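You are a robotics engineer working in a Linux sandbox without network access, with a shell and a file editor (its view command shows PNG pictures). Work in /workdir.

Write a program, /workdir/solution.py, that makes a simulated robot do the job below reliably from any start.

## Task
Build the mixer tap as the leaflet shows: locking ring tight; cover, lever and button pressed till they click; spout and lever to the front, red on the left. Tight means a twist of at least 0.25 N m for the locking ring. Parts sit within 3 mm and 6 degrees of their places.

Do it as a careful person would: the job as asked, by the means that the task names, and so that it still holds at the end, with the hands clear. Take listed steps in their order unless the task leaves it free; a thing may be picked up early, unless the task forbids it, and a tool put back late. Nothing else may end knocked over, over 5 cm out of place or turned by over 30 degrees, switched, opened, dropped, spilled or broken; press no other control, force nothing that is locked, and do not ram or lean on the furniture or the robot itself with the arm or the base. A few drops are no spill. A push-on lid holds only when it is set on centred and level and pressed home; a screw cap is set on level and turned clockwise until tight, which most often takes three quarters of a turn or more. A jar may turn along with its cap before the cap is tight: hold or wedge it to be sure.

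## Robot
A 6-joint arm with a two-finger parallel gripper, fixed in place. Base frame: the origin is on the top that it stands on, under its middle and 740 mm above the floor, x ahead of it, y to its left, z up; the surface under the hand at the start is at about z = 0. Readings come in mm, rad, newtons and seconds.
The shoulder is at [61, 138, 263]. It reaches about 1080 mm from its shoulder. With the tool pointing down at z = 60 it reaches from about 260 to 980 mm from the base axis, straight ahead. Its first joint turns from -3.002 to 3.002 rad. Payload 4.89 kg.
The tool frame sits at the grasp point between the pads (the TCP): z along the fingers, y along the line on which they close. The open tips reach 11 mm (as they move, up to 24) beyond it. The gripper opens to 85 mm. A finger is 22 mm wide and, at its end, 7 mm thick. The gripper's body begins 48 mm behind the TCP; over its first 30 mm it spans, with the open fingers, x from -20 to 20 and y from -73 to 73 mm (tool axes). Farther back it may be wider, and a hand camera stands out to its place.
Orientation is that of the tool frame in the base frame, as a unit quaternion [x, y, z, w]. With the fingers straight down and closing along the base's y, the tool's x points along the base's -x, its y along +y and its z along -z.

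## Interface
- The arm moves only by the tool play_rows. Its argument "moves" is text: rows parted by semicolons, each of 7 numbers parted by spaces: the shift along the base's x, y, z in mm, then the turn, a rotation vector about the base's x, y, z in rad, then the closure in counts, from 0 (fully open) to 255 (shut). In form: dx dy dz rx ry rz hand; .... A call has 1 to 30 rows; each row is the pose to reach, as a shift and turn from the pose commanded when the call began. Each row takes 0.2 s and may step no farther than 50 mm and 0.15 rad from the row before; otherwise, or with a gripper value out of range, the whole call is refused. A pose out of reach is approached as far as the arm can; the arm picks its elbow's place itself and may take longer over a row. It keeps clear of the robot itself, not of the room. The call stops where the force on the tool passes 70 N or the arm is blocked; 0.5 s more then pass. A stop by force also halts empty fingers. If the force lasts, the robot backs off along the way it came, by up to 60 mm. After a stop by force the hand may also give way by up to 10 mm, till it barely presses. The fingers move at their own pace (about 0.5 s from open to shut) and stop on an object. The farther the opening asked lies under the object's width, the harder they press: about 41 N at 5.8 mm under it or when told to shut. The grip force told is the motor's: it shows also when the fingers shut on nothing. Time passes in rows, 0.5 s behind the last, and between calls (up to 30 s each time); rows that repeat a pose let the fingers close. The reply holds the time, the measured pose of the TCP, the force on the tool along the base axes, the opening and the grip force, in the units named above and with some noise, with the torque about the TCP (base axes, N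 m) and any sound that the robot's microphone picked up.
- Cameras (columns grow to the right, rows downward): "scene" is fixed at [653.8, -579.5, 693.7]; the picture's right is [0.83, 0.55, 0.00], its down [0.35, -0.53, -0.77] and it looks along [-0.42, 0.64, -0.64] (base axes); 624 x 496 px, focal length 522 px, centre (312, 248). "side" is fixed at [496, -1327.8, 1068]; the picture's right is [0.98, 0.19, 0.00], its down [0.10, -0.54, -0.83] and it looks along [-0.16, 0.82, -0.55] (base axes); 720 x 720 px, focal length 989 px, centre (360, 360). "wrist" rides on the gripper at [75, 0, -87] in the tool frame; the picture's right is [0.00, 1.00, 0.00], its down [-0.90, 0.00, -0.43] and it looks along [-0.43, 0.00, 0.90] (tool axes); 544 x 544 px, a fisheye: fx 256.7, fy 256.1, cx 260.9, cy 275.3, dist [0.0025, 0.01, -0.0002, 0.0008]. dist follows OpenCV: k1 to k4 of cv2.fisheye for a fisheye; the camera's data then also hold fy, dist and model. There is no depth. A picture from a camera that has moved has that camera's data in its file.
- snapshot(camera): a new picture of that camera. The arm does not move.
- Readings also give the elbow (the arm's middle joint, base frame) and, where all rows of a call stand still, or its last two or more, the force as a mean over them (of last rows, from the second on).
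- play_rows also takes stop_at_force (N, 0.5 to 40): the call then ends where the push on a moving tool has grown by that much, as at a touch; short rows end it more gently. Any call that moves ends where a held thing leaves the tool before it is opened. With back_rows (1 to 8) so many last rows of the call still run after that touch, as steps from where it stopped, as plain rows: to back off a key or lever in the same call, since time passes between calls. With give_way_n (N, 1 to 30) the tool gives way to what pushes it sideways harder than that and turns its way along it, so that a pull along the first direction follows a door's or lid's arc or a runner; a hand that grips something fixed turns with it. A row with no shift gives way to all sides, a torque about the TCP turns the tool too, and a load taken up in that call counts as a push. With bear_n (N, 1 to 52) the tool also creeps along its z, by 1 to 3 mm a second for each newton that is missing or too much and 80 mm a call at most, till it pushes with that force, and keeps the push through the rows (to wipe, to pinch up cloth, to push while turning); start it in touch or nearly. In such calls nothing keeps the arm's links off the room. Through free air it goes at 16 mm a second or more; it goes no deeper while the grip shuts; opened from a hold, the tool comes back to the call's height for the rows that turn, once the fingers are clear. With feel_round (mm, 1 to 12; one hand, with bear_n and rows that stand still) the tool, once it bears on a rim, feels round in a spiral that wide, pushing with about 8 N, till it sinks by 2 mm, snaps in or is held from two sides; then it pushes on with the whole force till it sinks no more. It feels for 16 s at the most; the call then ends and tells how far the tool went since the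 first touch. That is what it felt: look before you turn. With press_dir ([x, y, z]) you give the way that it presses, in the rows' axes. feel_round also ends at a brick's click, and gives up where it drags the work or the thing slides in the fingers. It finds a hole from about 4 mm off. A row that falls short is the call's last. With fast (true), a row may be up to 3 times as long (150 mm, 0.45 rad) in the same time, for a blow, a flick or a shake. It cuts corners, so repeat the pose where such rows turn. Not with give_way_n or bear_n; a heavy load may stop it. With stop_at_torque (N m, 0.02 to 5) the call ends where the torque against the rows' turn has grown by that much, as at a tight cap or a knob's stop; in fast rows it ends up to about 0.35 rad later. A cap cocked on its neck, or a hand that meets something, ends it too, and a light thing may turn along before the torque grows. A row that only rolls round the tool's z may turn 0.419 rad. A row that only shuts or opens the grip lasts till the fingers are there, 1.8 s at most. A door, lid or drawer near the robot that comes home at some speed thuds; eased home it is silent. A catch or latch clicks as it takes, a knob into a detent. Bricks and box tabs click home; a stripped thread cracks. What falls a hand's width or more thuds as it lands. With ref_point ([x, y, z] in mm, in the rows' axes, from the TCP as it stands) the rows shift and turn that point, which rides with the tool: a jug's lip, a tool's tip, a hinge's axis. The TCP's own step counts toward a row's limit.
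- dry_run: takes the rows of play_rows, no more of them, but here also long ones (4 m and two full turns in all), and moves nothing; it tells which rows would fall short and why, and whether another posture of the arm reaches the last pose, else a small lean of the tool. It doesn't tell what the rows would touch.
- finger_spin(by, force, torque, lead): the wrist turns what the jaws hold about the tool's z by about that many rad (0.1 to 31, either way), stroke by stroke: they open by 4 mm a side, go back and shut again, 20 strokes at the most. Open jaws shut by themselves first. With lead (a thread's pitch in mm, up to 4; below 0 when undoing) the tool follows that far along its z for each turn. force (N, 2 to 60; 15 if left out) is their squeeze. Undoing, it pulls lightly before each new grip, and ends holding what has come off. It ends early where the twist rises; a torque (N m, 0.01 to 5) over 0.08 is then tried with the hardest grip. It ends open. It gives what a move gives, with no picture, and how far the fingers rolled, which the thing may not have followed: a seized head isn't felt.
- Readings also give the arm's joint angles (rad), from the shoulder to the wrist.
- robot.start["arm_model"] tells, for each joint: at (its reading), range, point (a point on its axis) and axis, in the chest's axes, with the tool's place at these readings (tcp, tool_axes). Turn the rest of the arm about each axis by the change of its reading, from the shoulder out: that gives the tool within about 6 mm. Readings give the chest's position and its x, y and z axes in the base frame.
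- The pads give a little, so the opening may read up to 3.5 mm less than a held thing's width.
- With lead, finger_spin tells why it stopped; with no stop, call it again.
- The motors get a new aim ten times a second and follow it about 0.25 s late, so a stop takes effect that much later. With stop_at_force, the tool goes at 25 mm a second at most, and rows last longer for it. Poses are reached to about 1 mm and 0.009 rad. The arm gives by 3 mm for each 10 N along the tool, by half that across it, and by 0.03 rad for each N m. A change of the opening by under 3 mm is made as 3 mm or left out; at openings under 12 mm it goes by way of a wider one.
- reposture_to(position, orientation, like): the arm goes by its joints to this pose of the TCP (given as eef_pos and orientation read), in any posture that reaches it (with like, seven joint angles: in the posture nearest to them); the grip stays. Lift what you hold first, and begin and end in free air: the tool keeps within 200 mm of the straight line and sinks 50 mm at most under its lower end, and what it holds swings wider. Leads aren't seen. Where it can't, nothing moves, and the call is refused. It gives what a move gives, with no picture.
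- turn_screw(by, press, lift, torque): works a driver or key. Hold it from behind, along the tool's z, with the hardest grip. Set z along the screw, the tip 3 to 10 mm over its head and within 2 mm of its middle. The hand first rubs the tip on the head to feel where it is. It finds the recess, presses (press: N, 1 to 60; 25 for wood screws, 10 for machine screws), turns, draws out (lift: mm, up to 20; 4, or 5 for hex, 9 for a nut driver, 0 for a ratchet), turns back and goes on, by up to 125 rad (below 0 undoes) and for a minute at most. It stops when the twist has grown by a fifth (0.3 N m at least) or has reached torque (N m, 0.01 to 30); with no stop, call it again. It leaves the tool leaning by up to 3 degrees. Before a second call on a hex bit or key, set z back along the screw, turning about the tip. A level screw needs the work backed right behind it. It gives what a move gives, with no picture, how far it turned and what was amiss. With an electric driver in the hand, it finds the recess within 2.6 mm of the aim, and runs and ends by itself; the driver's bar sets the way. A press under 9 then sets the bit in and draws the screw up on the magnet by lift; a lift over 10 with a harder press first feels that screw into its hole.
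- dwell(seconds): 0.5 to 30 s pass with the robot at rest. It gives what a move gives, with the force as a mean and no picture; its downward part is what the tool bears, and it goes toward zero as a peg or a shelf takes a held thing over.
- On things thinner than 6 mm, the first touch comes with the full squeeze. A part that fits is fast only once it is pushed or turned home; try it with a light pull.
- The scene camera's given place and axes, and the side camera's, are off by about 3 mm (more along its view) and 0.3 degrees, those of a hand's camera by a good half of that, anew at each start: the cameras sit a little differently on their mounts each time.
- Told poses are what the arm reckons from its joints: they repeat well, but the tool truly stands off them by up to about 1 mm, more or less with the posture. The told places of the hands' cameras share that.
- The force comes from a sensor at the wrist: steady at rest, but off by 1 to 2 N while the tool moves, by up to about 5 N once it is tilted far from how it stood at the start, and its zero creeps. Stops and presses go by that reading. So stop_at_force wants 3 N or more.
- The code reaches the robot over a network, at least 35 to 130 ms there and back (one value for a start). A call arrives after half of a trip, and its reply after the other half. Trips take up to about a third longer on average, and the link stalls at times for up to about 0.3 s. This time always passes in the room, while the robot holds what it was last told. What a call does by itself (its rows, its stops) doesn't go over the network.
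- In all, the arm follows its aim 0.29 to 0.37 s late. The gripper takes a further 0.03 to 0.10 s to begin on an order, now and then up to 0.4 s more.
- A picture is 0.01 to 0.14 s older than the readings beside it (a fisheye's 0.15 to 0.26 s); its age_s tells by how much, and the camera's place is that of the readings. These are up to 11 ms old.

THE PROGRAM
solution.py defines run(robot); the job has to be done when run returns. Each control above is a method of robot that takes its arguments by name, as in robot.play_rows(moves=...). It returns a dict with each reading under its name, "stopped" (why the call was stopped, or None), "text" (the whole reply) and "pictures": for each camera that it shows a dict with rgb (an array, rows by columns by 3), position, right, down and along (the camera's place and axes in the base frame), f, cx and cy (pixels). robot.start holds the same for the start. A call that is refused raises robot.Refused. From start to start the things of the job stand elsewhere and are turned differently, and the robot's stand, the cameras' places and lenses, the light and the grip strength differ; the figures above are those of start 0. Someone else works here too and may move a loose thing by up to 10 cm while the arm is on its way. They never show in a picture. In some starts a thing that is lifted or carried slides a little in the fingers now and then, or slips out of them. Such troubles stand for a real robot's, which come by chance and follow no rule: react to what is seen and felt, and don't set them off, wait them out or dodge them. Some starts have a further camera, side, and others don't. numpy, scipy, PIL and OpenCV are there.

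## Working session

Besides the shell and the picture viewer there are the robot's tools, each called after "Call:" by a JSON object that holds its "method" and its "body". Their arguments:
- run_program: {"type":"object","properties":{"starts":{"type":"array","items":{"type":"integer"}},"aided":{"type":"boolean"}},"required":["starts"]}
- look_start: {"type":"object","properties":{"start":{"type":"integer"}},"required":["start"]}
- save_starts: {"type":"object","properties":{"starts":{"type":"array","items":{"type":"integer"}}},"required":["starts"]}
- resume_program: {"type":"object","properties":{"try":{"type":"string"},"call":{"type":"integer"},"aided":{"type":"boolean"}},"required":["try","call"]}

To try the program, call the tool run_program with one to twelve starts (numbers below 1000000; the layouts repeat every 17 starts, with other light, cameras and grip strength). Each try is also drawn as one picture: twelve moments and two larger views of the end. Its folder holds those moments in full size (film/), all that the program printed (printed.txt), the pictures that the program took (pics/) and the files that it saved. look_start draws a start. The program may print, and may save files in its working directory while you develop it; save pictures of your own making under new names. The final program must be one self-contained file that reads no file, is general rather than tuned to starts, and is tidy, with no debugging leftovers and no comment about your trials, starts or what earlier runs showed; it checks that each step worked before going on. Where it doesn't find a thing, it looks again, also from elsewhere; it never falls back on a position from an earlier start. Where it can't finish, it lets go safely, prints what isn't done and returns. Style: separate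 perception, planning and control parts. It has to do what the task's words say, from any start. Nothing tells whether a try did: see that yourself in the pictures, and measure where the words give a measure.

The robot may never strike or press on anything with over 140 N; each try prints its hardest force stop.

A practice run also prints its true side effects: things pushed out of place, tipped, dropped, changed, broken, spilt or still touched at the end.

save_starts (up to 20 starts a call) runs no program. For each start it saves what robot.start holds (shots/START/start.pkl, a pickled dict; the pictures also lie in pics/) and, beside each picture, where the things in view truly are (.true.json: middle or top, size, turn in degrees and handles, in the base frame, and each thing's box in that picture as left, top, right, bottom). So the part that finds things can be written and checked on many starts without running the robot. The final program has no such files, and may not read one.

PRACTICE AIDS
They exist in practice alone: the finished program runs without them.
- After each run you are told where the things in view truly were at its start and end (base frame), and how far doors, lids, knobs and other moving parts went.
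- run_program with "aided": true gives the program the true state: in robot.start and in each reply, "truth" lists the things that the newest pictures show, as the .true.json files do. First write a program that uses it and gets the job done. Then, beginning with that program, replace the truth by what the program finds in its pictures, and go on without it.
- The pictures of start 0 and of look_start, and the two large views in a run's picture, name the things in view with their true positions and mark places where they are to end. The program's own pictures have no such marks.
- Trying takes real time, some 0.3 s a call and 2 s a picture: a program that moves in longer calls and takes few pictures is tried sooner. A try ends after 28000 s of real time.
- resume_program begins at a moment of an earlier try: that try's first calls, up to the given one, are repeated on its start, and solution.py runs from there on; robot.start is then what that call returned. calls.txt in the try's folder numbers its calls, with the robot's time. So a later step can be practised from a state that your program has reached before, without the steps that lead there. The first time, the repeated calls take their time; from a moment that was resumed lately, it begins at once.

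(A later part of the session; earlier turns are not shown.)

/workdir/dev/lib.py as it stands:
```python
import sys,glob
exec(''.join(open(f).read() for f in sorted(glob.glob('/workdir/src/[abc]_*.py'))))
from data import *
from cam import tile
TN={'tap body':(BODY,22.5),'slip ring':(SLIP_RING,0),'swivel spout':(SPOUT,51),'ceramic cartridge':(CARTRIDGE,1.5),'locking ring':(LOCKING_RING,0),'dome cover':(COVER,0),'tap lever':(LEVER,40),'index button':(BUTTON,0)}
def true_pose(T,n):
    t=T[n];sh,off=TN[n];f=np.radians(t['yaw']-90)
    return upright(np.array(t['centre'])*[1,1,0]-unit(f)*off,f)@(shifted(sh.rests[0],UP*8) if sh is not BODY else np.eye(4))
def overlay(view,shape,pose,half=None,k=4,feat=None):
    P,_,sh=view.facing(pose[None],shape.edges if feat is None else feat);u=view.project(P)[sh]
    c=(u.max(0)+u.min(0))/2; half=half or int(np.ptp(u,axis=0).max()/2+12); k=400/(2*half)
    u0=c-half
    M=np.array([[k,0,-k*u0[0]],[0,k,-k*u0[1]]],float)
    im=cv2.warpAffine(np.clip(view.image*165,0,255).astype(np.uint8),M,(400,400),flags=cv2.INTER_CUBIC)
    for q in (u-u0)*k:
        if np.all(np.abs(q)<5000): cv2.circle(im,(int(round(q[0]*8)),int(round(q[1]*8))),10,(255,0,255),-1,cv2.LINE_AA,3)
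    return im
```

```bash
cd /workdir; sed -n 283,316p src/g_job.py; cat src/c_see2.py
```

```text
        arm, shape = self.arm, step.shape
        grip = self.approach(step, failed)
        tool, axis = self.loose[shape.name].pose @ grip, self.loose[shape.name].pose[:3, 2]
        arm.asked = step.opening
        arm.follow([shifted(tool, axis * (shape.height - step.tips + 12))], 15.0)
        arm.lower(tool[2, 3] - min(1.5, step.tips - 1.5), 4, 3.0, axis)
        if arm.z > tool[2, 3] + HOME or arm.push > 3:
            failed.append(tool)
            raise Setback(f"the fingers met something beside the {shape.name}")
        arm.send([tool] * 2)
        self.close_on(shape, tool, step.width, 3, failed)
        held = self.load.pose
        arm.follow([levelled(shape, arm.pose @ held) @ np.linalg.inv(held)], 4.0)
        self.check_load(step)
        if not self.back_out():
            raise Setback(f"the {shape.name} was not lifted")

    def choose_righting(self, step, failed):
        name = step.shape.name
        seen = self.loose[name]
        board = min(apply(self.body, BOARD_PLACES), key=lambda place: np.linalg.norm(place - seen.middle))
        view = self.view_from(viewpoints(board, 250))
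        places = bare_places(view, board, step.shape.radius + 12) if view else []
        obstacles = self.obstacles(without=name)
        if hemmed_in(seen.pose, failed):
            plans = shiftings(step, seen.pose, places, obstacles)
        else:
            plans = rightings(step, seen.pose, places, obstacles, failed)
        for tool, put in plans[:100]:
            if self.can_carry(tool, put, step.waist[2], withdrawn(put)):
                return tool, put
        failed.append(self.arm.pose)  # counts as a failed grasp, so that the other kind gets its turn
        raise Setback(f"the fallen {name} is out of reach")



# ------------------------------------------------------------------ perception: exact poses

FINGER_ROW = 320
FAINT, SEEN, SURE, CLEAR = 0.27, 0.4, 0.55, 0.65
LYING = np.array([3, 3, 1.5, 0.02, 0.02, 0.1])
STANDING = np.array([3, 3, 1e-3, 1e-5, 1e-5, 0.03])
HELD = np.array([0.15, 0.3, 0.15, 0.003, 0.003, 0.015])
SLID = np.array([0.15, 0.3, 0.5, 0.003, 0.02, 0.015])
SWINGING = np.array([0.2, 0.2, 0.5, 0.003, 0.01, 0.03])
SEATED = np.array([0.5, 0.5, 1, 0.01, 0.01, 0.1])
MOUNT = np.array([2, 2, 2, 0.005, 0.005, 0.005])


def nearest_edges(view, pose, edges, reach):
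    """For each feature: its place on the thing, the picture's edge within reach pixels, its normal and clarity."""
    points, tangents, shows = (values[0] for values in view.facing([pose], edges))
    pixels, along = view.trace(points.astype(float), tangents)
    normal = along[:, ::-1] * [1, -1]
    offsets = np.arange(-reach - 1, reach + 1.01, 0.25)
    across = pixels[:, None] + offsets[:, None] * normal[:, None]
    profile = sum(sample(view.image, across + k * along[:, None], cv2.INTER_CUBIC) for k in (-1, 0, 1)) / 3
    slope, offsets = np.linalg.norm(profile[:, 4:] - profile[:, :-4], axis=2), offsets[3:-3]
    before, here, after = slope[:, :-2], slope[:, 1:-1], slope[:, 2:]
    merit = np.sqrt(here) * (here >= before) * (here > after) * np.exp(-0.5 * (offsets / reach) ** 2)
    best = (np.arange(len(edges)), merit.argmax(axis=1))
    peak = 0.125 * (before - after)[best] / np.minimum((before - 2 * here + after)[best], -1e-9)
    weight = ramp(here[best], 0.02, 0.08) * (merit[best] > 0) * shows
    pixels = pixels + (offsets[best[1]] + np.clip(peak, -0.25, 0.25))[:, None] * normal
    return apply(np.linalg.inv(pose), points), pixels, normal, weight


def fit(views, edges, pose, slack, pivot=None, mount_slack=None, reaches=(3, 2, 1.5, 1.5), lowest_row=np.inf):
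    """Moves the pose till the edges lie on those of the pictures; gives the pose and the camera's mount.

    slack is how far it may be off, along and about the axes of the pivot (a pose in the thing's
    frame). With mount_slack, the hand camera's mount is fitted too.
    """
    pivot = pose_of(UP * edges[0, 2]) if pivot is None else pivot
    back = np.linalg.inv(pivot)
    slack = np.concatenate([slack, [] if mount_slack is None else mount_slack])
    change = np.zeros(len(slack))
    mount = np.linalg.inv(views[0].told) @ views[0].pose

    def state(values):
        return pose @ pivot @ nudge(values) @ back, mount if mount_slack is None else mount @ nudge(values[6:])

    def misses(values, found):
        thing, camera = state(values)
        return np.concatenate([((view.project(apply(thing, points), view.told @ camera) - pixels) * normal).sum(axis=1)
                               for view, (points, pixels, normal, _) in zip(views, found)])

    for reach in reaches:
        thing, camera = state(change)
        for view in views:
            view.pose = view.told @ camera
        found = [nearest_edges(view, thing, edges, reach) for view in views]
        clarity = np.concatenate([weight * (pixels[:, 1] < lowest_row) for _, pixels, _, weight in found])
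        for _ in range(4):
            miss = misses(change, found)
            slopes = np.stack([misses(change + step, found) - miss for step in np.diag(slack) * 1e-3], axis=1) * 1e3
            weighted = slopes.T * clarity / (miss ** 2 + (reach / 3) ** 2)
            change -= slack * np.linalg.solve(weighted @ slopes + np.eye(len(slack)), weighted @ miss + change / slack)
    return state(change)


@dataclass
class Sighting:
    shape: Shape
    pose: np.ndarray
    score: float

    @property
    def middle(self):
        return self.shape.middle(self.pose)

    @property
    def fallen(self):
        return tilt_of(self.pose) > FALLEN

    def distance(self, other):
        return np.linalg.norm((self.middle - other.middle)[:2])

    def overlaps(self, other):
        first, second = (apply(one.pose, UP * one.shape.height / 2)[:2] for one in (self, other))
        return np.linalg.norm(first - second) < self.shape.radius + other.shape.radius - 10

    def repeats(self, other):
        return self.shape is other.shape and self.distance(other) < 15


def clearest(found):
    return max(found, key=lambda one: one.score)


def sighting(views, shape, pose, slack=LYING):
    """The shape fitted near the pose; its score is what most of the views bear out."""
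    pivot = pose_of(shape.focus) if shape.focus else None
    pose, _ = fit(views, shape.edges, pose, slack, pivot, lowest_row=FINGER_ROW if shape is PLATE else np.inf)
    return Sighting(shape, pose, median_low(float(match(view, shape, pose[None])[0]) for view in views))


def sightings(view, shape, centre, span, rests, grounds=GROUNDS[:1]):
    """The likeliest places of a loose part round the centre, if it lies in one of these ways."""
    found = []
    for ground, rest in product(grounds, rests):
        guess = shifted(rest, (centre - shape.middle(rest)) * [1, 1, 0] + UP * ground)
        extent = np.linalg.norm(apply(guess, shape.rims[:, :3]) - shape.middle(guess), axis=1).max()
        swept = extent * np.sin(tilt_of(rest)) / view.pixel_size(shape.middle(guess))
        turns = np.linspace(0, 2 * np.pi, int(np.clip(2 * swept, 1, 144 if shape.focus else 8)), endpoint=False)
        found += [sighting([view], shape, pose) for pose in candidates(view, shape, guess, span, turns)[:3]]
    return [one for one in found if one.score > FAINT]


def any_way(view, shape, centre, span):
    """The likeliest places of a loose part round the centre, whether it stands or has fallen over."""
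    return [one for look in shape.looks for one in sightings(view, look, centre, span, look.rests)]


def agreed(views, guesses):
    """The guess that the views bear out best."""
    return clearest(sighting(views, one.shape, one.pose) for one in guesses)


def rocked(views, seen):
    """The sighting tipped for as long as the views bear that out better: a part may lie on an edge."""
    for _ in range(3):
        tips = [nudge(np.r_[0, 0, 0, 0.2 * unit(angle)], seen.middle) for angle in np.arange(6) * np.pi / 3]
        better = agreed(views, [replace(seen, pose=tip @ seen.pose) for tip in tips])
        if better.score < seen.score + 0.03:
            break
        seen = better
    return seen


def propped_up(view, shape, seen):
    """The sighting, or a clearly better one of the part leaning on something there."""
    found = [one for look in shape.looks for one in sightings(view, look, look.middle(seen.pose), 35, leans(look))]
    best = rocked([view], clearest(found + [seen]))
    return best if best.score > seen.score + 0.06 else seen


def pinned_down(views, shape, last):
    """A loose part in close views: as it was last seen, or else lying in any way near by."""
    guesses = [sighting([view], last.shape, candidates(view, last.shape, last.pose, 8)[0]) for view in views]
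    seen = agreed(views, guesses)
    if seen.score > CLEAR and not seen.fallen:
        return seen
    for view, look in product(views[-2:], shape.looks):
        guesses += sightings(view, look, look.middle(last.pose), 25, look.rests, GROUNDS)
    return rocked(views, agreed(views, guesses))


def on_tap(views, shape, seat, highest):
    """The best sighting of a part on the tap, between its seat and this height; its bar may have tipped it."""
    look, guesses = shape.on_post or shape, []
    for z, pitch in product(np.arange(seat[2, 3], highest, 4), (0, 20, 40, 60) if shape.bar_tip else (0,)):
        pose = candidates(views[0], look, at_height(seat, z) @ resting(0, pitch), 10 + pitch / 2, count=2)[0]
        guesses.append(sighting(views[:1], look, pose))
    return rocked(views, agreed(views, guesses))


def tell_apart(found):
    """One sighting for each part, by name, no two at one place; the clearest are served first."""
    chosen = {}
    for one in sorted(found, key=lambda one: -one.score):
        if one.shape.name not in chosen and not any(one.overlaps(other) for other in chosen.values()):
            chosen[one.shape.name] = one
    return chosen


def bare_places(view, centre, radius):
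    """The places on a board, round its centre, where the picture shows least within this radius."""
    places = centre + np.array(list(product(range(-75, 76, 25), range(-75, 76, 25), [BOARD_TOP])))
    disc = np.vstack([arc(size, 0, 40)[:, :3] for size in np.linspace(1, radius, 12)])
    edges = np.linalg.norm(sample(view.edges, view.project(places[:, None] + disc)), axis=2)
    return places[np.argsort((edges ** 3).mean(axis=1))[:8]]


def with_lug_in_front(views, pose):
    """The cartridge's pose turned by quarters so that x points to its red lug; None if that isn't seen."""
    poses = rolled(pose, np.arange(4) * np.pi / 2)
    red = sum(view.colour_at("red", poses, LUG) for view in views)
    return poses[red.argmax()] if red.max() > 0.2 + 2 * np.sort(red)[-2] else None


def twisted(view, shape, pose):
    """The pose turned about its own axis, if its marks show clearly better that way."""
    poses = rolled(pose, np.arange(-180, 180) * DEG)
    scores = edge_match(view, poses, shape.marks) * colour_match(view, poses, shape.mark_colours)
    return poses[scores.argmax()] if scores.max() > 0.15 + 1.3 * scores[177:184].max() else pose


def in_hand(view, shape, tool, held, pads, slide):
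    """A held part's sighting in the tool's frame, given where it was in the hand before.

    One picture doesn't tell how far off the part is. So it is taken to have either shifted a little
    across the line of sight, or else slid in the given direction and tipped about the pads' middle.
    """
    record('hand', view, shape=shape.name, tool=tool, held=held, pads=pads)  # DBG

    def showing(features):
        return features[view.facing([tool @ held], features)[2][0]] * (np.arange(10) < 6)

    edges = showing((shape.in_hand or shape).edges)
    colours = [(name, showing(patch)) for name, patch in shape.in_hand.colours] if shape.in_hand else []

    def score(poses):
        return edge_match(view, poses, edges) * colour_match(view, poses, colours)

    def best(changes, slack):
        guesses = np.array([nudge(change, pads) @ held for change in changes])
        sizes = np.linalg.norm(np.array(changes) / [10, 10, 10, 0.3, 0.3, 0.3], axis=1)
        guess = guesses[(score(tool @ guesses) - 0.05 * sizes).argmax()]
        if can_twist:
            guess = np.linalg.inv(tool) @ twisted(view, shape, tool @ guess)
        pose, _ = fit([view], edges, tool @ guess, slack, np.linalg.inv(guess) @ pose_of(pads), reaches=(1.5, 1.5))
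        return Sighting(shape, np.linalg.inv(tool) @ pose, float(score(pose[None])[0]))

    closing = np.array([0.0, 1.0, 0.0])
    across = np.cross(closing, shape.middle(held) - (np.linalg.inv(tool) @ view.pose)[:3, 3])
    across /= np.linalg.norm(across)
    can_twist = bool(shape.mark_colours)
    twists = [held[:3, 2] * angle * DEG for angle in (range(-4, 5) if can_twist else [0])]
    kept = best([np.r_[across * shift + closing * side, twist] for shift in np.arange(-2, 2.1, 0.4)
                 for side in np.arange(-1.2, 1.3, 0.4) for twist in twists], HELD)
    slid = best([np.r_[slide * shift + closing * side, closing * pitch] for shift in np.arange(-9, 14, 0.5)
                 for side in (-0.6, 0, 0.6) for pitch in np.arange(-21, 22, 1.5) * DEG], SLID)
    log('   hand', shape.name, 'kept %.2f' % kept.score, delta(np.eye(4), held, kept.pose, shape, 0), 'slid %.2f' % slid.score, delta(np.eye(4), held, slid.pose, shape, 0))  # DBG
    return slid if slid.score > kept.score + 0.06 else kept


LOG = []  # DBG
def log(*items):  # DBG
    LOG.append(' '.join(str(item) for item in items))  # DBG
RECORD = []  # DBG
TRUTH = {}  # DBG
def record(kind, view, **data):  # DBG
    pic = dict(view.raw); pic['rgb'] = cv2.imencode('.png', np.asarray(pic['rgb']))[1].tobytes()  # DBG
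    RECORD.append(dict(tag=kind, pic=pic, mount=np.linalg.inv(view.told) @ view.pose, truth=dict(TRUTH), **data))  # DBG
def delta(frame, a, b, shape, top=1):  # DBG
    return '[%.1f %.1f %.1f | %.1f %.1f %.1f]' % (*((shape.middle(b) - shape.middle(a) if top else (b - a)[:3, 3]) @ frame[:3, :3]), *(turn_between(a, b) @ frame[:3, :3] / DEG))  # DBG


def settled(views, seen):
    """A standing part's sighting set into one of its ways to rest, if the pictures can't tell it from that."""
    options = [(0.0, seen)]
    for ground, rest in product(GROUNDS, seen.shape.rests):
        pose = upright(UP * ground, heading(seen.pose)) @ rest
        off = seen.middle - seen.shape.middle(pose)
        if abs(off[2]) < 6 and np.linalg.norm(turn_between(pose, seen.pose)) < 4 * DEG:
            still = sighting(views, seen.shape, shifted(pose, off * [1, 1, 0]), STANDING)
            options.append((still.score + 0.04 * (ground == BOARD_TOP) - 0.01 * abs(off[2]), still))
    return max(options, key=lambda option: option[0])[1]


def spout_on(view, seat):
    """The sighting of the spout on the tap, however it is swung."""
    poses = spun(SPOUT, seat, np.arange(-120, 121) * DEG)
    pose = poses[edge_match(view, poses, SPOUT.marks).argmax()]
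    pose, _ = fit([view], SPOUT.marks, pose, SWINGING, pivot=np.eye(4))
    return Sighting(SPOUT, pose, float(edge_match(view, pose[None], SPOUT.marks)[0]))


def button_on(view, seat):
    """The sighting of the button on the tap, however it is twisted."""
    return sighting([view], BUTTON, candidates(view, BUTTON, seat, 2, count=2)[0], SEATED)
```

```bash
cd /workdir; cat src/d_route.py; cat /tmp/r.py; cat exp/lost.py exp/res.py; grep -n "" runs/061_start128/log.txt | sed -n 1,140p | cut -c1-220
```

```text
# ------------------------------------------------------------------ planning: what is in the way
# Obstacles are upright columns, one row each: x, y, radius, height of the top.

FIRST_AXIS = np.array([60.0, 0.0])
WRIST_OFFSET = 131.0
LEAFLET_FOOT = 95.0
STAND = np.array([(x, y, 20, 100) for x in range(-100, 131, 23) for y in range(-195, 111, 17)
                  if x == 130 or y in (-195, 111)], float)


def columns(shape, pose):
    """Columns that enclose a part."""
    if tilt_of(pose) > FALLEN:
        return np.insert(apply(pose, hull(shape)), 2, 8, axis=1)
    spots = [(0, 0, shape.height, shape.radius)]
    if shape.bar_tip:
        length, half_width, z = shape.bar_tip
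        spots += [(x, 0, z, half_width + 2) for x in np.linspace(shape.radius, length - 5, 9)]
    spots = np.array(spots, float)
    return np.insert(apply(pose, spots[:, :3]), 2, spots[:, 3], axis=1)


def leaflet_columns(body):
    """The leaflet leans back from a line behind the tap."""
    spots = apply(body, [(-LEAFLET_FOOT - back, side, min(20 + 2 * back, 270))
                         for back in range(0, 181, 20) for side in range(-290, 291, 29)])
    return np.insert(spots, 2, 18, axis=1)


def is_free(place, body):
    """Whether the worktop at this place is clear of the leaflet and of the robot's stand."""
    ahead, beside, _ = apply(np.linalg.inv(body), place)
    on_stand = np.all(place[:2] > STAND[:, :2].min(axis=0) - 30) and np.all(place[:2] < STAND[:, :2].max(axis=0) + 30)
    return (ahead > -LEAFLET_FOOT or abs(beside) > 270) and not on_stand


def hand_points(opening):
    """Points on the underside of the fingers, the gripper's body and the camera, in the tool's frame."""
    half, tip = opening / 2, tip_reach(opening)
    profile = [(11, half, tip), (11, half + 7.5, tip), (11, half + 9, tip - 18), (14, half + 14, tip - 30),
               (19, half + 24, tip - 45), (19, half / 2 + 46, -35), (20, 63 + opening / 8.5, -48), (38, 20, -48)]
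    points = [(x * along, y * side, z) for x, y, z in profile for along in (-1, 0, 1) for side in (-1, 1)]
    return np.array(points + [(x, y, -65) for x in (60, 100) for y in (-25, 0, 25)])


def load_points(shape):
    """Points of a part that is carried, with room for its bar to sag; no finger holds the lever's up."""
    points, sag = hull(shape), 1.2 if shape is LEVER else 0.25
    return np.vstack([points, points - sag * np.outer(np.maximum(points[:, 0] - shape.radius, 0), UP)])


def first_joint(place):
    x, y = np.asarray(place)[:2] - FIRST_AXIS
    return np.arctan2(y, x) - np.arcsin(min(1.0, WRIST_OFFSET / np.hypot(x, y)))


def wrist_centre(tool):
    return apply(tool, -UP * 242)


def housings(tool):
    """Points on the underside of the wrist's housings, in the base frame."""
    centre = wrist_centre(tool)
    across = unit(first_joint(centre) + np.pi / 2)
    link = np.cross(across, tool[:3, 2])
    inner = centre + 100 * link / np.linalg.norm(link)
    middles = [centre + along * tool[:3, 2] for along in (80, 0, -40)] + [inner, inner - WRIST_OFFSET * across]
    shell = np.vstack([arc(45, -35, 8)[:, :3], -60 * UP])
    return (np.array(middles)[:, None] + shell).reshape(-1, 3)


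def swept(tool, points):
    return np.vstack([apply(tool, points), housings(tool)])


def gaps(points, obstacles):
    """Level and upright distance from each point to each column."""
    level = np.linalg.norm(points[:, None, :2] - obstacles[:, :2], axis=2) - obstacles[:, 2]
    return level, points[:, None, 2] - obstacles[:, 3]


def clearance(points, obstacles):
    return np.maximum(*gaps(points, obstacles)).min()


def everywhere(height):
    """One column that covers the whole worktop."""
    return np.array([(0, 0, 5000, height)], float)


def safe_height(pose, points, obstacles):
    """The lowest TCP height here at which these points of the tool pass over everything."""
    level, above = gaps(swept(pose, points), obstacles)
    return pose[2, 3] + np.max(14 - above[level < 28])


# ------------------------------------------------------------------ planning: routes

ROLL_LIMIT = 2.85
INNER_RADIUS = 295.0


def radius_of(place):
    return np.linalg.norm(np.asarray(place)[:2] - FIRST_AXIS)


def neutral_yaw(place):
    """The tool's heading at this place when the wrist's roll is in the middle of its range."""
    return first_joint(place) + np.pi


def ceiling(place):
    """How high the TCP may be here before the elbow leans back into the pole on the robot's stand."""
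    forearm = np.sqrt(max(radius_of(place) ** 2 - WRIST_OFFSET ** 2, 0)) - 25
    return 439 - np.sqrt(392 ** 2 - forearm ** 2) if first_joint(place) > 0.42 and forearm < 392 else np.inf


def split_tool(pose):
    """The wrist's roll and the remaining lean (a rotation vector in tool axes) of a tool pose."""
    _, _, z, w = Rotation.from_matrix(pose[:3, :3] @ np.diag([1.0, -1.0, -1.0])).as_quat()
    yaw = 2 * np.arctan2(z, w)
    lean = Rotation.from_matrix(tool_pose((0, 0, 0), yaw)[:3, :3].T @ pose[:3, :3]).as_rotvec()
    return wrap(neutral_yaw(pose[:3, 3]) - yaw), lean


def outward(place, distance):
    return place + np.append(place[:2] - FIRST_AXIS, 0) * distance / radius_of(place)


def leant_out(tool):
    """The tool's pose leant a little about the TCP, so that the wrist comes away from the robot's base."""
    place = tool[:3, 3]
    return nudge(np.r_[0, 0, 0, 0.12 * np.cross(UP, outward(place, 1) - place)], place) @ tool


def route(start, goal, points, obstacles, loaded):
    """Waypoints: straight up, out of any steep lean, over the obstacles and round the robot, straight down.

    A load is carried no higher than it has to be.
    """
    (roll0, lean0), (roll1, lean1) = split_tool(start), split_tool(goal)
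    a, b = start[:3, 3], goal[:3, 3]
    if np.linalg.norm(lean0) > 0.75:
        turning = [start, tool_pose(a, neutral_yaw(a) - roll0)]
        height = max(a[2], *(safe_height(pose, points, obstacles) for pose in turning))
        leant, level = (at_height(pose, height) for pose in turning)
        return [leant] + route(level, goal, points, obstacles, loaded)
    length = np.linalg.norm((b - a)[:2])
    shares = np.linspace(0, 1, int(max(length / 25, abs(roll1 - roll0) / 0.25)) + 2)
    places = a + np.outer(shares, b - a)
    detours = 1.5 * length * np.minimum(shares, 1 - shares)

    def pose_at(place, share):
        level = tool_pose(place, neutral_yaw(place) - roll0 - (roll1 - roll0) * share)
        return level @ pose_of(axes=turn(lean0 + (lean1 - lean0) * share))

    for _ in range(3):
        floors = np.array([safe_height(pose_at(*at), points, obstacles) for at in zip(places, shares)])
        floors = np.minimum(np.maximum.accumulate(floors), np.maximum.accumulate(floors[::-1])[::-1])
        for k, floor in enumerate(floors):
            while detours[k] > 5 and (radius_of(places[k]) < INNER_RADIUS or ceiling(places[k]) < floor):
                places[k], detours[k] = outward(places[k], 5), detours[k] - 5
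    heights = np.minimum(a[2], places[:, 2]) if loaded else places[:, 2]
    places[:, 2] = np.maximum(floors, np.minimum(heights, [ceiling(place) for place in places]))
    return [pose_at(*at) for at in zip(places, shares)] + [goal]


def blend(start, end, share):
    place = start[:3, 3] + (end[:3, 3] - start[:3, 3]) * share
    return pose_of(place, turn(turn_between(start, end) * share) @ start[:3, :3])


def in_steps(start, waypoints, step, swing=0.13):
    """The way through the waypoints, cut into poses no more than step and swing apart."""
    way = [start, *waypoints]
    sizes = [max(np.linalg.norm(b[:3, 3] - a[:3, 3]) / step, np.linalg.norm(turn_between(a, b)) / swing, 1e-6)
             for a, b in zip(way, way[1:])]
    ends = np.cumsum([0, *sizes])
    count = int(np.ceil(ends[-1]))
    spots = np.interp(np.arange(1, count) * ends[-1] / count, ends, np.arange(len(way)))
    return [blend(way[int(spot)], way[int(spot) + 1], spot % 1) for spot in spots] + [way[-1]]


def viewpoints(target, height, turns=(0, -1, 1, -2, 2), setbacks=(75, 115, 155)):
    """Tool poses from which the hand camera sees the target; with a setback of 75 it is right above it."""
    for setback in setbacks:
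        for angle in turns:
            yaw = neutral_yaw(target) + angle
            place = target - unit(yaw) * setback
            place = outward(place, max(INNER_RADIUS - radius_of(place), 0))
            yield tool_pose((*place[:2], max(min(height, ceiling(place)), 0.7 * height)), yaw)
from lib import *
from PIL import Image
L=load(128,'061')
S=[r for r in L if r['tag']=='spot' and r['shape']=='locking ring' and 60*DEG<tilt_of(r['pose'])<120*DEG]
groups=[]
for r in S:
    if groups and np.allclose(groups[-1][0]['pose'],r['pose']): groups[-1].append(r)
    else: groups.append([r])
look=LOCKING_RING.fallen[0]
def flip(shape,p): return nudge(np.r_[0,0,0,UP*np.pi],shape.middle(p))@p
rows=[]
for g in groups[:5]:
    V=[View(r['pic'],r['mount']) for r in g]
    s=pinned_down(V,LOCKING_RING,Sighting(look,g[0]['pose'],.5))
    f=sighting(V,look,flip(look,s.pose))
    print(len(V),s.pose[:3,2].round(2),[round(float(match(v,look,s.pose[None])[0]),2) for v in V],[round(float(match(v,look,f.pose[None])[0]),2) for v in V])
    ims=[cv2.resize(overlay(v,look,f.pose),(300,300)) for v in V]
    rows.append(np.hstack(ims+[np.zeros((300,300,3),np.uint8)]*(4-len(ims))))
Image.fromarray(np.vstack(rows[:3])).save('/tmp/a.png')
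def work(job):
    step=[step for step in STEPS if step not in job.built][0]
    job.lost_at=[job.arm.pose[:3,3]]
    job.carry_out(step)
    print(job.straighten([SPOUT_STEP, BUTTON_STEP], 3.3*DEG), "built")
# res.py RUN START FIRST_STEP [extra.py]: solution.py = library + resumed job
import sys,os,glob,re
sys.path.insert(0,'/workdir/dev')
from lib import *
run,s,k=sys.argv[1],int(sys.argv[2]),int(sys.argv[3])
L=load(s,run); mount=L[-1]['mount']
m=re.search(r'^body \[(.*?)\] (\S+)',open(f'/workdir/runs/{run}_start{s}/log.txt').read(),re.M)
body=upright([float(v) for v in m[1].split()],float(m[2])*DEG)
src=''.join(open(f).read() for f in sorted(glob.glob('/workdir/src/[a-z]_*.py')))
extra=open(sys.argv[4]).read() if len(sys.argv)>4 else '''
def work(job):
    rest=[step for step in STEPS if step not in job.built]
    job.survey()
    for step in rest: job.carry_out(step)
    print(job.straighten([SPOUT_STEP, BUTTON_STEP], 3.3*DEG), "built")
'''
src+=extra+f'''
OTHER_PLACES=[]; TRIES=8
def run(robot):
    job = Job(robot)
    job.mount=np.array({mount.tolist()}); job.body=np.array({body.tolist()})
    job.fixtures = np.vstack([STAND, leaflet_columns(job.body)]); job.built=STEPS[:{k}]
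    try:
        job.back_out()
        work(job)
    except (Setback, GiveUp, robot.Refused) as trouble:
        print('STOP',trouble); job.let_go()
    finally:
        import pickle; pickle.dump(RECORD, open('log.pkl', 'wb')); open('log.txt', 'w').write('\\n'.join(LOG) + '\\n')
'''
open('/workdir/solution.py','w').write(src)
1:      t1 [ 73.  484.6 349.8] F[-0.5  0.8 -0.8] w85.2 
2:      picture
3:      t4 [369.5 507.5 299.9] F[-0.8  0.9 -0.4] w85.2 
4:      picture
5:      t7 [354.6 480.4 220.1] F[-0.6  0.5 -0.3] w85.2 
6:      picture
7:      t9 [355.  480.9 150.2] F[-0.3  1.  -0.1] w85.2 
8:      picture
9:      t13 [354.1 480.9 150.2] F[ 0.3  0.7 -0.1] w85.2 
10:      picture
11:      t16 [354.1 480.9 149.9] F[-0.2  0.7  0.1] w85.2 
12:      picture
13:body [352.6 480.6   0. ] -180.0 [ 1.6 -1.4  0.5] [0.78, 0.75, 0.56, 0.7]
14:      t20 [335.9 837.7 250.3] F[-0.3  1.  -0.4] w85.2 
15:      t21 [336.3 837.6 250.2] F[-0.1  0.7 -0.2] w85.2 
16:      picture
17:      t26 [369.  312.2 250. ] F[-0.4  1.2  0.4] w85.2 
18:      t28 [375.  207.8 250.4] F[ 0.5  0.9 -0.1] w85.2 
19:      picture
20:survey {'slip ring': ([231, 856, 23], 0.89), 'cover': ([396, 91, 38], 0.78), 'locking ring': ([388, 303, 34], 0.78), 'cartridge': ([227, 796, 80], 0.72), 'button': ([405, 181, 22], 0.7), 'lever': ([316, 145, 39], 0.65
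21:STEP slip ring
22:      dry [256. 927.  93.] would fall short: row 16, 17 (row 16: joint 3 at its end (1 is at the shoulder); short by 26.0 mm and 0.017 rad; no clear posture reaches the last pose from here; it does with the tool turne
23:      t33 [320.6 714.3 130.7] F[-0.2  0.4 -0.4] w85.2 
24:      t35 [303.4 872.8  93.1] F[-0.2  0.8  0.2] w85.2 
25:      picture
26:      t39 [228.4 860.9  93.7] F[-0.1  1.3  0.4] w85.2 
27:      t40 [228.6 860.8  93.7] F[0.  1.2 0.2] w85.2 
28:      picture
29:   spot slip ring 0.86 [230.8 856.7  22.7] tilt 1.0 [0.95, 0.86] [0.2 0.4 -0.6 | -0.8 -1.9 0.9]
30:   grip yaw -90 lean 0 room 10.5
31:      t42 [230.7 857.3  84.9] F[0.  1.5 0.2] w85.2 
32:      picture
33:   above 0.86 last 0.85 [230.6 856.6  22.4] tilt 1.4 [-0.1 -0.1 -0.3 | 0.7 -0.1 1.9]
34:   settled 0.86 [0.2 -0.0 0.6 | -1.0 1.0 -0.0]
35:      t43 [231.2 856.5  55.4] F[-0.4  1.2  0.3] w66.0 
36:      t46 [231.1 856.4  37.4] F[0.3 1.1 0.5] w66.0 
37:      t46 [231.1 856.4  37.5] F[0.4 1.1 0.5] w66.0 
38:      t48 [231.1 856.1  36.5] F[0.2 1.4 0. ] w52.8 
39:      t49 [231.1 856.1  36.5] F[ 0.2  1.2 -0.1] w52.8 
40:      t50 [231.2 856.2  38.6] F[ 0.8  1.2 -0.2] w52.8 
41:      t53 [231.  856.5 116.9] F[0.4 0.9 0.2] w52.8 
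42:      t57 [338.1 522.9 141.9] F[-0.4  0.9 -0.5] w52.8 
43:      t58 [351.7 480.7 145.6] F[-0.2  1.8  0.5] w52.8 
44:      picture
45:   plate 0.59 [0.2 -0.0 -0.0 | -0.0 0.0 0.0]
46:   hand slip ring kept 0.65 [0.6 0.5 0.3 | -0.1 -0.2 -0.0] slid 0.67 [-0.3 0.5 1.2 | -0.0 -3.0 -0.0]
47:      t59 [353.4 480.3 149.7] F[ 0.2  1.4 -0.5] w52.8 
48:      t61 [352.8 480.1 133.9] F[-0.3  1.3  0. ] w52.8 
49:   aim off [-0.08 -0.07] goal z 73.8
50:      t66 [352.8 480.4  73.7] F[-0.4  1.4  0.5] w52.8 
51:   lowered gap -0.1
52:      t68 [352.8 480.4  73.7] F[-0.4  1.2  0.5] w65.5 
53:      t69 [352.8 480.2 136.3] F[-0.6  0.9 -0.2] w65.5 
54:STEP spout
55:      t72 [335.4 775.1 147.2] F[0.3 0.9 0.2] w85.2 
56:      picture
57:      t75 [298.3 714.8 147.6] F[-0.3  1.8 -0.6] w85.2 
58:      picture
59:   spot spout 0.78 [328.7 703.   60.7] tilt 4.0 [0.83, 0.78] [-0.1 0.0 0.5 | 1.5 -0.0 -0.9]
60:   grip yaw 80 lean 0 room 43.4
61:      t77 [328.4 703.  123. ] F[-0.2  0.8 -0.1] w85.2 
62:      picture
63:   above 0.78 last 0.75 [328.6 703.1  60.6] tilt 3.6 [-0.1 0.0 -0.1 | -0.1 0.5 0.0]
64:   settled 0.78 [-0.0 -0.2 0.6 | 0.4 0.4 0.2]
65:      t79 [326.9 703.7  93.6] F[0.1 0.5 0.5] w65.3 
66:      t81 [328.3 703.3  69.4] F[0.2 1.  1. ] w65.3 
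67:      t82 [328.2 703.4  70.9] F[-0.2  1.1  0.3] w65.3 
68:      t84 [328.3 703.1  71.9] F[1.6 1.5 2.5] w52.8 
69:      t85 [328.6 703.3  71.8] F[1.3 0.9 2.3] w52.8 
70:      t86 [330.4 702.4  73.4] F[ 0.   1.2 -2.8] w52.8 
71:      t89 [330.1 702.1 155.9] F[-0.4  1.3 -2.6] w52.8 
72:      t92 [352.1 481.1 185.2] F[-0.1  1.6 -2.7] w52.8 
73:      picture
74:   plate 0.61 [0.2 -0.0 0.0 | -0.0 -0.0 0.0]
75:   hand spout kept 0.73 [0.3 0.3 0.3 | 0.2 0.0 0.0] slid 0.73 [-0.0 0.3 0.5 | 0.1 -0.0 0.0]
76:      t93 [352.7 481.4 189.5] F[-0.6  0.6 -3.1] w52.8 
77:      t95 [352.4 481.4 173.2] F[ 0.   1.  -1.9] w52.8 
78:   aim off [-0.35  0.13] goal z 105.0
79:      t101 [352.8 480.9 105.2] F[ 0.2  1.  -1.7] w52.8 stopped in row 30: FORCE; 's line, as far along as the tool got
80:   lowered gap 0.2
81:      t103 [352.9 480.9 105.2] F[0.1 0.9 0.5] w64.3 
82:      t104 [352.9 481.1 130.1] F[-0.2  0.9 -0.8] w64.3 
83:      t105 [352.  480.8 131. ] F[-0.9  1.2 -0.1] w45.6 
84:      t106 [352.  480.7 130.9] F[-0.7  1.4  0. ] w45.6 
85:      t109 [353.3 480.9 116.9] F[-0.4  0.9  1.5] w45.6 stopped in row 11: FORCE; 's line, as far along as the tool got
86:   top gap 0.3
87:      t110 [352.  480.1 140.5] F[ 0.   0.3 -0.2] w45.6 
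88:      t111 [352.  480.1 140.4] F[-0.1  0.2 -0.2] w45.6 
89:      t112 [352.3 480.9 165.5] F[-0.1  0.5 -0.6] w85.2 
90:      picture
91:   plate 0.68 [-0.4 0.2 0.0 | -0.0 -0.0 -0.1]
92:      t116 [352.3 481.  165.1] F[-0.6  0.4  0. ] w85.2 
93:      t119 [352.9 480.8 165.3] F[-0.7  0.5  0.1] w85.2 
94:      picture
95:   plate 0.74 [0.0 -0.6 -0.0 | -0.0 0.0 0.1]
96:   swing spout 0.82 0.7
97:STEP cartridge
98:      t123 [286.1 738.1 154.2] F[-0.6  0.6  0.1] w85.2 
99:      t125 [254.  865.7 149.1] F[-0.8  0.4 -0.1] w85.2 
100:      picture
101:      t128 [225.3 800.1 150.1] F[-0.4  1.2  0.2] w85.2 
102:      picture
103:   spot cartridge 0.70 [226.8 796.1  78.4] tilt 0.1 [0.91, 0.7] [-0.2 0.5 -1.3 | -0.1 -0.3 0.7]
104:      t130 [227.1 796.1 123.5] F[-0.1  0.8  0.3] w85.2 
105:      picture
106:   grip yaw 0 lean 0 room 137.1
107:      t132 [227.2 795.9 145. ] F[-0.3  1.  -0.3] w85.2 
108:      picture
109:   above 0.63 last 0.63 [226.7 796.1  78.5] tilt 0.1 [-0.0 -0.0 -0.2 | -0.0 0.0 -0.3]
110:   settled 0.62 [-0.1 -0.4 1.5 | -0.1 -0.0 0.4]
111:      t134 [226.3 795.5 116.1] F[-0.1  0.4  0.2] w22.1 
112:      t136 [226.2 795.7  85. ] F[-0.4  0.8 -0.1] w22.1 
113:      t137 [226.3 795.9  85.9] F[-0.2  1.  -0.2] w22.1 
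114:      t139 [226.2 796.   86.4] F[ 0.   0.7 -0.2] w8.9 
115:      t140 [226.2 795.9  86.4] F[ 0.   0.7 -0.2] w8.9 
116:      t141 [226.2 795.8  88.3] F[ 0.1  0.6 -0.8] w8.9 
117:      t144 [226.5 795.7 171.7] F[ 0.   1.1 -0.6] w8.9 
118:      t148 [352.6 481.2 201.1] F[-0.5  1.3 -0.7] w8.9 
119:      t149 [352.5 481.  200.6] F[-0.5  0.7 -0.9] w8.9 
120:      picture
121:   plate 0.62 [-0.2 0.2 -0.0 | -0.0 -0.0 -0.1]
122:   hand cartridge kept 0.66 [0.3 0.9 0.5 | -0.1 -0.3 0.0] slid 0.66 [-0.3 0.9 1.8 | -0.1 -0.3 -0.0]
123:      t150 [353.9 480.3 205.5] F[-0.2  1.3 -1.3] w8.9 
124:      t152 [353.2 480.2 189.4] F[-0.3  0.6 -0.7] w8.9 
125:   aim off [-0.2   0.13] goal z 153.4
126:      t156 [353.7 480.3 152.5] F[-0.6  0.8  0.9] w8.9 stopped in row 18: FORCE; 's line, as far along as the tool got
127:   lowered gap -0.9
128:      t157 [353.7 480.3 152.5] F[-0.5  0.7  0.7] w22.1 
129:      t158 [353.3 480.2 185.3] F[-0.4  1.   0.1] w22.3 
130:      t159 [353.  481.  185.1] F[-0.5  1.   0.2] w0.0 
131:      t160 [353.1 480.9 185.1] F[-0.5  1.1  0.1] w0.0 
132:      t163 [352.7 481.  170.9] F[0.  1.1 1.3] w0.0 stopped in row 11: FORCE; 's line, as far along as the tool got
133:   top gap -0.1
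134:      t164 [352.7 480.9 185.3] F[ 0.4  1.  -0.7] w0.0 
135:STEP locking ring
136:      t166 [455.7 334.5 204.8] F[0.1 1.1 0. ] w85.2 
137:      picture
138:      t169 [389.3 307.  107.1] F[-0.1  0.9 -0.1] w85.2 
139:      picture
140:   spot locking ring 0.72 [388.3 303.4  32.3] tilt 0.9 [0.72, 0.82] [0.3 0.8 -1.3 | -0.4 -0.3 -1.9]
```

```bash
cd /workdir; sed -n '135,$p' runs/061_start128/log.txt | grep -v "^      " | cut -c1-200 | head -90; cd dev; python3 - < /tmp/r.py; grep -n "LOCKING_RING\|COVER" -A6 ../src/b_shapes.py | head -80
```

```text
STEP locking ring
   spot locking ring 0.72 [388.3 303.4  32.3] tilt 0.9 [0.72, 0.82] [0.3 0.8 -1.3 | -0.4 -0.3 -1.9]
   grip yaw -165 lean 0 room 22.7
   above 0.76 last 0.76 [388.3 303.4  32.2] tilt 0.8 [-0.0 0.0 -0.2 | 0.1 0.2 1.0]
   settled 0.76 [-0.2 -0.2 0.8 | 0.1 0.8 -0.0]
Trying again: the arm was stopped on its way.
STEP locking ring
   plate 0.72 [0.4 0.2 0.0 | -0.0 -0.0 -0.1]
   plate 0.80 [-0.1 -0.6 -0.0 | -0.0 0.0 0.1]
   on tap 0.02 [1.4 10.2 -1.1 | -1.0 1.1 19.5]
   search locking ring [376. 366.  99.] [([364, 343, 32], 12, 0.83), ([364, 346, 36], 169, 0.73)]
   spot locking ring 0.67 [362.9 346.   29.6] tilt 164.7 [0.75, 0.67] [2.3 -3.2 -26.7 | -0.1 172.7 -2.8]
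   stand up: pick lean 23 put lean 62 tilt 165 -> 89 [ 3.   0.  12.9  1. ]
   search locking ring [317. 272.  32.] [([330, 271, 30], 90, 0.51)]
   spot locking ring 0.45 [329.2 270.3  32.6] tilt 90.0 [0.45, 0.47] [-0.6 -1.0 2.9 | -12.1 9.7 1.4]
   spot locking ring 0.48 [330.2 270.6  32.4] tilt 91.7 [0.48, 0.44, 0.53] [0.8 -0.3 2.4 | 13.5 -14.6 -0.7]
   spot locking ring 0.45 [329.8 270.2  32.9] tilt 91.3 [0.49, 0.45, 0.53, 0.44] [0.2 -0.9 3.0 | 12.2 -12.7 0.4]
   stand up: pick lean 34 put lean 57 tilt 91 -> 0 [-3.   0.  12.9  1. ]
   search locking ring [252. 190.  20.] [([251, 191, 33], 180, 0.77), ([249, 192, 33], 0, 0.72)]
   spot locking ring 0.57 [251.2 191.4  33.5] tilt 179.6 [0.57, 0.66] [0.4 -0.2 0.5 | -0.4 0.1 -10.0]
   stand up: pick lean 34 put lean 65 tilt 180 -> 81 [ 3.  -0.  12.9  1. ]
   search locking ring [319. 274.  33.] [([330, 263, 32], 90, 0.51)]
   spot locking ring 0.43 [329.6 261.6  34.4] tilt 89.2 [0.48, 0.43] [-0.2 -0.9 2.7 | 2.7 -1.3 -0.7]
   spot locking ring 0.51 [329.9 261.4  33.4] tilt 90.8 [0.51, 0.43, 0.57] [0.1 -1.0 1.4 | 0.5 -1.6 -1.4]
   stand up: pick lean 34 put lean 56 tilt 91 -> 0 [-3.  -0.  12.9  1. ]
   search locking ring [227. 191.  21.] [([227, 192, 32], 158, 0.81), ([225, 190, 32], 12, 0.75)]
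   spot locking ring 0.56 [226.9 190.9  34.5] tilt 179.5 [0.56, 0.66] [7.5 -5.4 0.5 | -9.8 -19.4 5.2]
Trying again: the fallen locking ring is out of reach.
STEP locking ring
   spot locking ring 0.56 [226.7 191.1  35.6] tilt 179.1 [0.56, 0.71] [-0.2 -0.4 1.1 | -1.3 -0.1 -14.4]
   stand up: pick lean 34 put lean 65 tilt 179 -> 82 [ 3.  -0.  12.9  1. ]
   search locking ring [318. 273.  32.] [([331, 259, 31], 91, 0.51)]
   spot locking ring 0.45 [330.4 258.3  31.7] tilt 90.1 [0.49, 0.45] [19.9 -14.8 1.2 | 6.7 13.4 179.3]
   spot locking ring 0.48 [331.  258.2  32.4] tilt 91.9 [0.48, 0.47, 0.55] [0.1 -0.5 1.5 | 1.5 -1.7 -2.0]
   stand up: pick lean 34 put lean 58 tilt 92 -> 0 [-3.   0.  12.9  1. ]
   search locking ring [227. 190.  21.] [([226, 191, 33], 180, 0.77), ([225, 191, 32], 12, 0.74)]
   spot locking ring 0.55 [226.8 191.4  34.1] tilt 179.7 [0.55, 0.63] [0.7 0.5 1.0 | 0.1 0.2 3.8]
   spot locking ring 0.63 [226.5 191.4  33.7] tilt 175.9 [0.53, 0.63, 0.63] [1.8 -0.8 0.7 | -2.9 -2.8 4.2]
   stand up: pick lean 34 put lean 62 tilt 176 -> 87 [ 3.   0.  12.9  1. ]
Trying again: the arm was stopped on its way.
STEP locking ring
   search locking ring [260. 222.  51.] [([310, 194, 34], 168, 0.81), ([309, 195, 33], 0, 0.73)]
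   spot locking ring 0.61 [312.4 194.2  36.1] tilt 169.9 [0.61, 0.66] [3.3 0.5 1.5 | 1.2 -1.5 6.0]
   stand up: pick lean 34 put lean 56 tilt 170 -> 91 [ 3.  -0.  12.9  1. ]
   search locking ring [238. 188.  33.] []
   search locking ring [238. 188.  33.] [([221, 193, 34], 85, 0.41), ([217, 194, 31], 90, 0.3), ([216, 184, 25], 90, 0.3)]
   spot locking ring 0.40 [223.  194.1  30.1] tilt 89.9 [0.4, 0.44] [1.8 0.7 -5.1 | 9.4 -9.9 -0.2]
   spot locking ring 0.45 [222.1 193.1  31.6] tilt 89.4 [0.45, 0.43, 0.61] [0.9 -0.3 -3.5 | 4.5 -6.9 -0.3]
   spot locking ring 0.43 [222.1 193.2  31.5] tilt 89.3 [0.45, 0.43, 0.63, 0.42] [0.9 -0.2 -3.6 | 7.1 -8.1 -0.5]
Trying again: the fallen locking ring is out of reach.
STEP locking ring
   spot locking ring 0.41 [223.2 194.   31.1] tilt 90.5 [0.41, 0.45] [1.0 0.8 -0.6 | 1.9 -2.3 0.3]
   spot locking ring 0.42 [222.8 192.4  32.2] tilt 91.8 [0.41, 0.42, 0.64] [0.7 -0.7 0.2 | 4.7 -5.3 -0.4]
   spot locking ring 0.45 [221.9 192.   32.5] tilt 90.2 [0.45, 0.46, 0.61, 0.41] [-0.3 -1.2 0.8 | -11.5 4.9 0.1]
Trying again: the fallen locking ring is out of reach.
STEP locking ring
   spot locking ring 0.46 [222.4 192.1  32.5] tilt 90.7 [0.47, 0.46] [0.6 0.2 -0.1 | -4.2 1.5 -0.1]
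   spot locking ring 0.49 [222.8 191.9  32.3] tilt 91.9 [0.49, 0.47, 0.61] [0.9 -0.1 -0.5 | 0.4 -2.2 0.2]
Trying again: the fallen locking ring is out of reach.
STEP locking ring
   spot locking ring 0.44 [223.  193.7  32. ] tilt 90.1 [0.44, 0.44] [0.3 1.9 0.1 | 11.7 -3.8 -0.3]
   spot locking ring 0.44 [222.8 192.   32. ] tilt 91.5 [0.44, 0.4, 0.63] [-0.0 0.2 -0.3 | 5.6 -2.4 -0.1]
   spot locking ring 0.46 [222.5 192.6  32.4] tilt 90.2 [0.46, 0.46, 0.64, 0.35] [-0.2 0.9 0.4 | 9.6 -3.0 -0.5]
Trying again: the fallen locking ring is out of reach.
STEP locking ring
   spot locking ring 0.43 [222.6 193.1  32.6] tilt 90.3 [0.43, 0.43] [0.0 0.4 0.2 | 4.7 -2.5 0.4]
   spot locking ring 0.46 [222.5 192.3  32.1] tilt 91.3 [0.41, 0.46, 0.64] [0.1 -0.3 -0.6 | 5.1 -3.8 0.0]
   spot locking ring 0.46 [222.  192.4  32.5] tilt 89.9 [0.46, 0.46, 0.63, 0.31] [-0.5 -0.3 0.1 | -0.7 0.7 0.0]
Trying again: the fallen locking ring is out of reach.
STEP locking ring
   spot locking ring 0.41 [222.8 194.   30.3] tilt 89.6 [0.42, 0.41] [0.7 1.5 -2.1 | 8.5 -3.9 0.8]
   spot locking ring 0.48 [222.4 191.8  31.7] tilt 91.7 [0.48, 0.39, 0.6] [0.4 -0.6 -1.1 | -3.8 -0.0 0.4]
   spot locking ring 0.48 [222.1 192.1  31.9] tilt 90.8 [0.5, 0.4, 0.64, 0.48] [0.1 -0.3 -0.8 | -5.1 1.6 0.1]
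Trying again: the fallen locking ring is out of reach.
STEP locking ring
   spot locking ring 0.44 [222.9 192.7  32.9] tilt 91.4 [0.5, 0.44] [0.7 0.5 0.9 | 7.7 -4.5 0.6]
   spot locking ring 0.48 [222.8 192.   32. ] tilt 92.0 [0.48, 0.41, 0.6] [0.7 -0.0 -0.1 | 4.7 -3.7 0.2]
   spot locking ring 0.45 [222.4 192.4  32.2] tilt 90.6 [0.45, 0.45, 0.6, 0.46] [0.3 0.4 0.3 | 10.3 -5.1 -0.0]
Trying again: the fallen locking ring is out of reach.
STEP locking ring
   spot locking ring 0.43 [222.9 193.1  32.3] tilt 90.7 [0.43, 0.45] [0.6 0.5 0.1 | 5.9 -3.1 0.4]
   spot locking ring 0.41 [223.  192.7  32. ] tilt 88.9 [0.41, 0.4, 0.51] [22.8 -11.1 0.2 | 21.9 37.0 -174.4]
   spot locking ring 0.43 [222.3 192.4  32.6] tilt 90.1 [0.43, 0.45, 0.63, 0.39] [-0.0 -0.1 0.5 | 3.5 -1.2 0.2]
Trying again: the fallen locking ring is out of reach.
STEP locking ring
   spot locking ring 0.42 [223.  193.7  31.9] tilt 89.6 [0.42, 0.43] [23.0 -10.1 -0.6 | 12.1 22.0 -178.0]
   spot locking ring 0.41 [222.5 193.5  31.6] tilt 91.0 [0.41, 0.39, 0.47] [22.5 -10.2 -1.1 | 11.1 25.0 -177.3]
   spot locking ring 0.38 [222.3 192.5  32.6] tilt 90.3 [0.38, 0.39, 0.61, 0.36] [-0.0 0.1 0.0 | 9.7 -5.1 -0.0]
Trying again: the fallen locking ring is out of reach.
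4 [-0.76  0.65 -0.02] [0.49, 0.45, 0.53, 0.44] [0.52, 0.39, 0.55, 0.44]
3 [-0.76  0.66 -0.01] [0.51, 0.43, 0.57] [0.47, 0.38, 0.57]
3 [-0.8   0.59 -0.03] [0.48, 0.47, 0.55] [0.48, 0.48, 0.51]
4 [-0.89  0.45  0.01] [0.45, 0.43, 0.63, 0.42] [0.44, 0.38, 0.49, 0.33]
4 [-0.89  0.45 -0.  ] [0.45, 0.46, 0.61, 0.41] [0.41, 0.41, 0.47, 0.35]
154:LOCKING_RING = Shape(
155-    "locking ring", [(24.5, 0), (24.5, 25)],
156-    rims=np.vstack([arc(23.95, 25, 40), arc(12.15, 25, 32)]),
157-    colours=[("brass", arc(18, 25))])
158:COVER = Shape(
159-    "cover", [(28.5, 0), (28.5, 30)],
160-    rims=np.vstack([arc(27.5, 28.2, 32), arc(12.6, 30, 32)]),
161-    colours=[("grey", np.vstack([arc(16, 30, 12), arc(22, 29.5, 12)]))])
162-LEVER = Shape(
163-    "lever", [(20, 0), (20, 28)],
164-    rims=np.vstack([arc(18.35, 26.2, 32, start=0.5, end=2 * np.pi - 0.5), arc(5.3, 28, 12)]),
--
192:LOCKING_RING.fallen = [
193:    LOCKING_RING.other_look(
194-        (0, 0, 12.5), [resting(24.5, 90)],
195-        [crest(24.5, 0, 25), drum(24.5, 0, 25)[::2], arc(12.15, 25, 16, face=1), arc(21.5, 0, 16, face=-1)],
196-        [("brass", crest(24.5, 5, 20))]),
197:    LOCKING_RING.other_look(
198-        (0, 0, 0), [resting(25, 180)], [arc(24.2, 0, 40), arc(21.5, 0, 32)], [("brass", arc(23, 0))])]
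199:COVER.fallen = [
200:    COVER.other_look(
201-        (0, 0, 14), [resting(28.5, 90)],
202-        [crest(28.5, 0, 27.5), drum(28.5, 0, 27.5)[::3], arc(12.6, 30, 16, face=1)],
203-        [("grey", crest(28.5, 5, 22)), ("gleam", crest(28.5, 14)[4:12])]),
204:    COVER.other_look(
205-        (0, 0, 0), [resting(30, 180)], [arc(28.5, 0, 40), arc(26, 0, 32)], [("grey", arc(27.3, 0))])]
206-LEVER.fallen = [
207-    LEVER.other_look(
208-        (40, 0, 24), [resting(20, 6.9, 90), resting(20, 6.9, -90)],
209-        [bar_sides(8, ((20, 27.6), (99, 43.2)), ((20, 17.1), (99, 38.2)))],
210-        [("grey", bar_sides(8, ((24, 23.3), (95, 39.5))))], drum(20, 0, 27, 4)),
```

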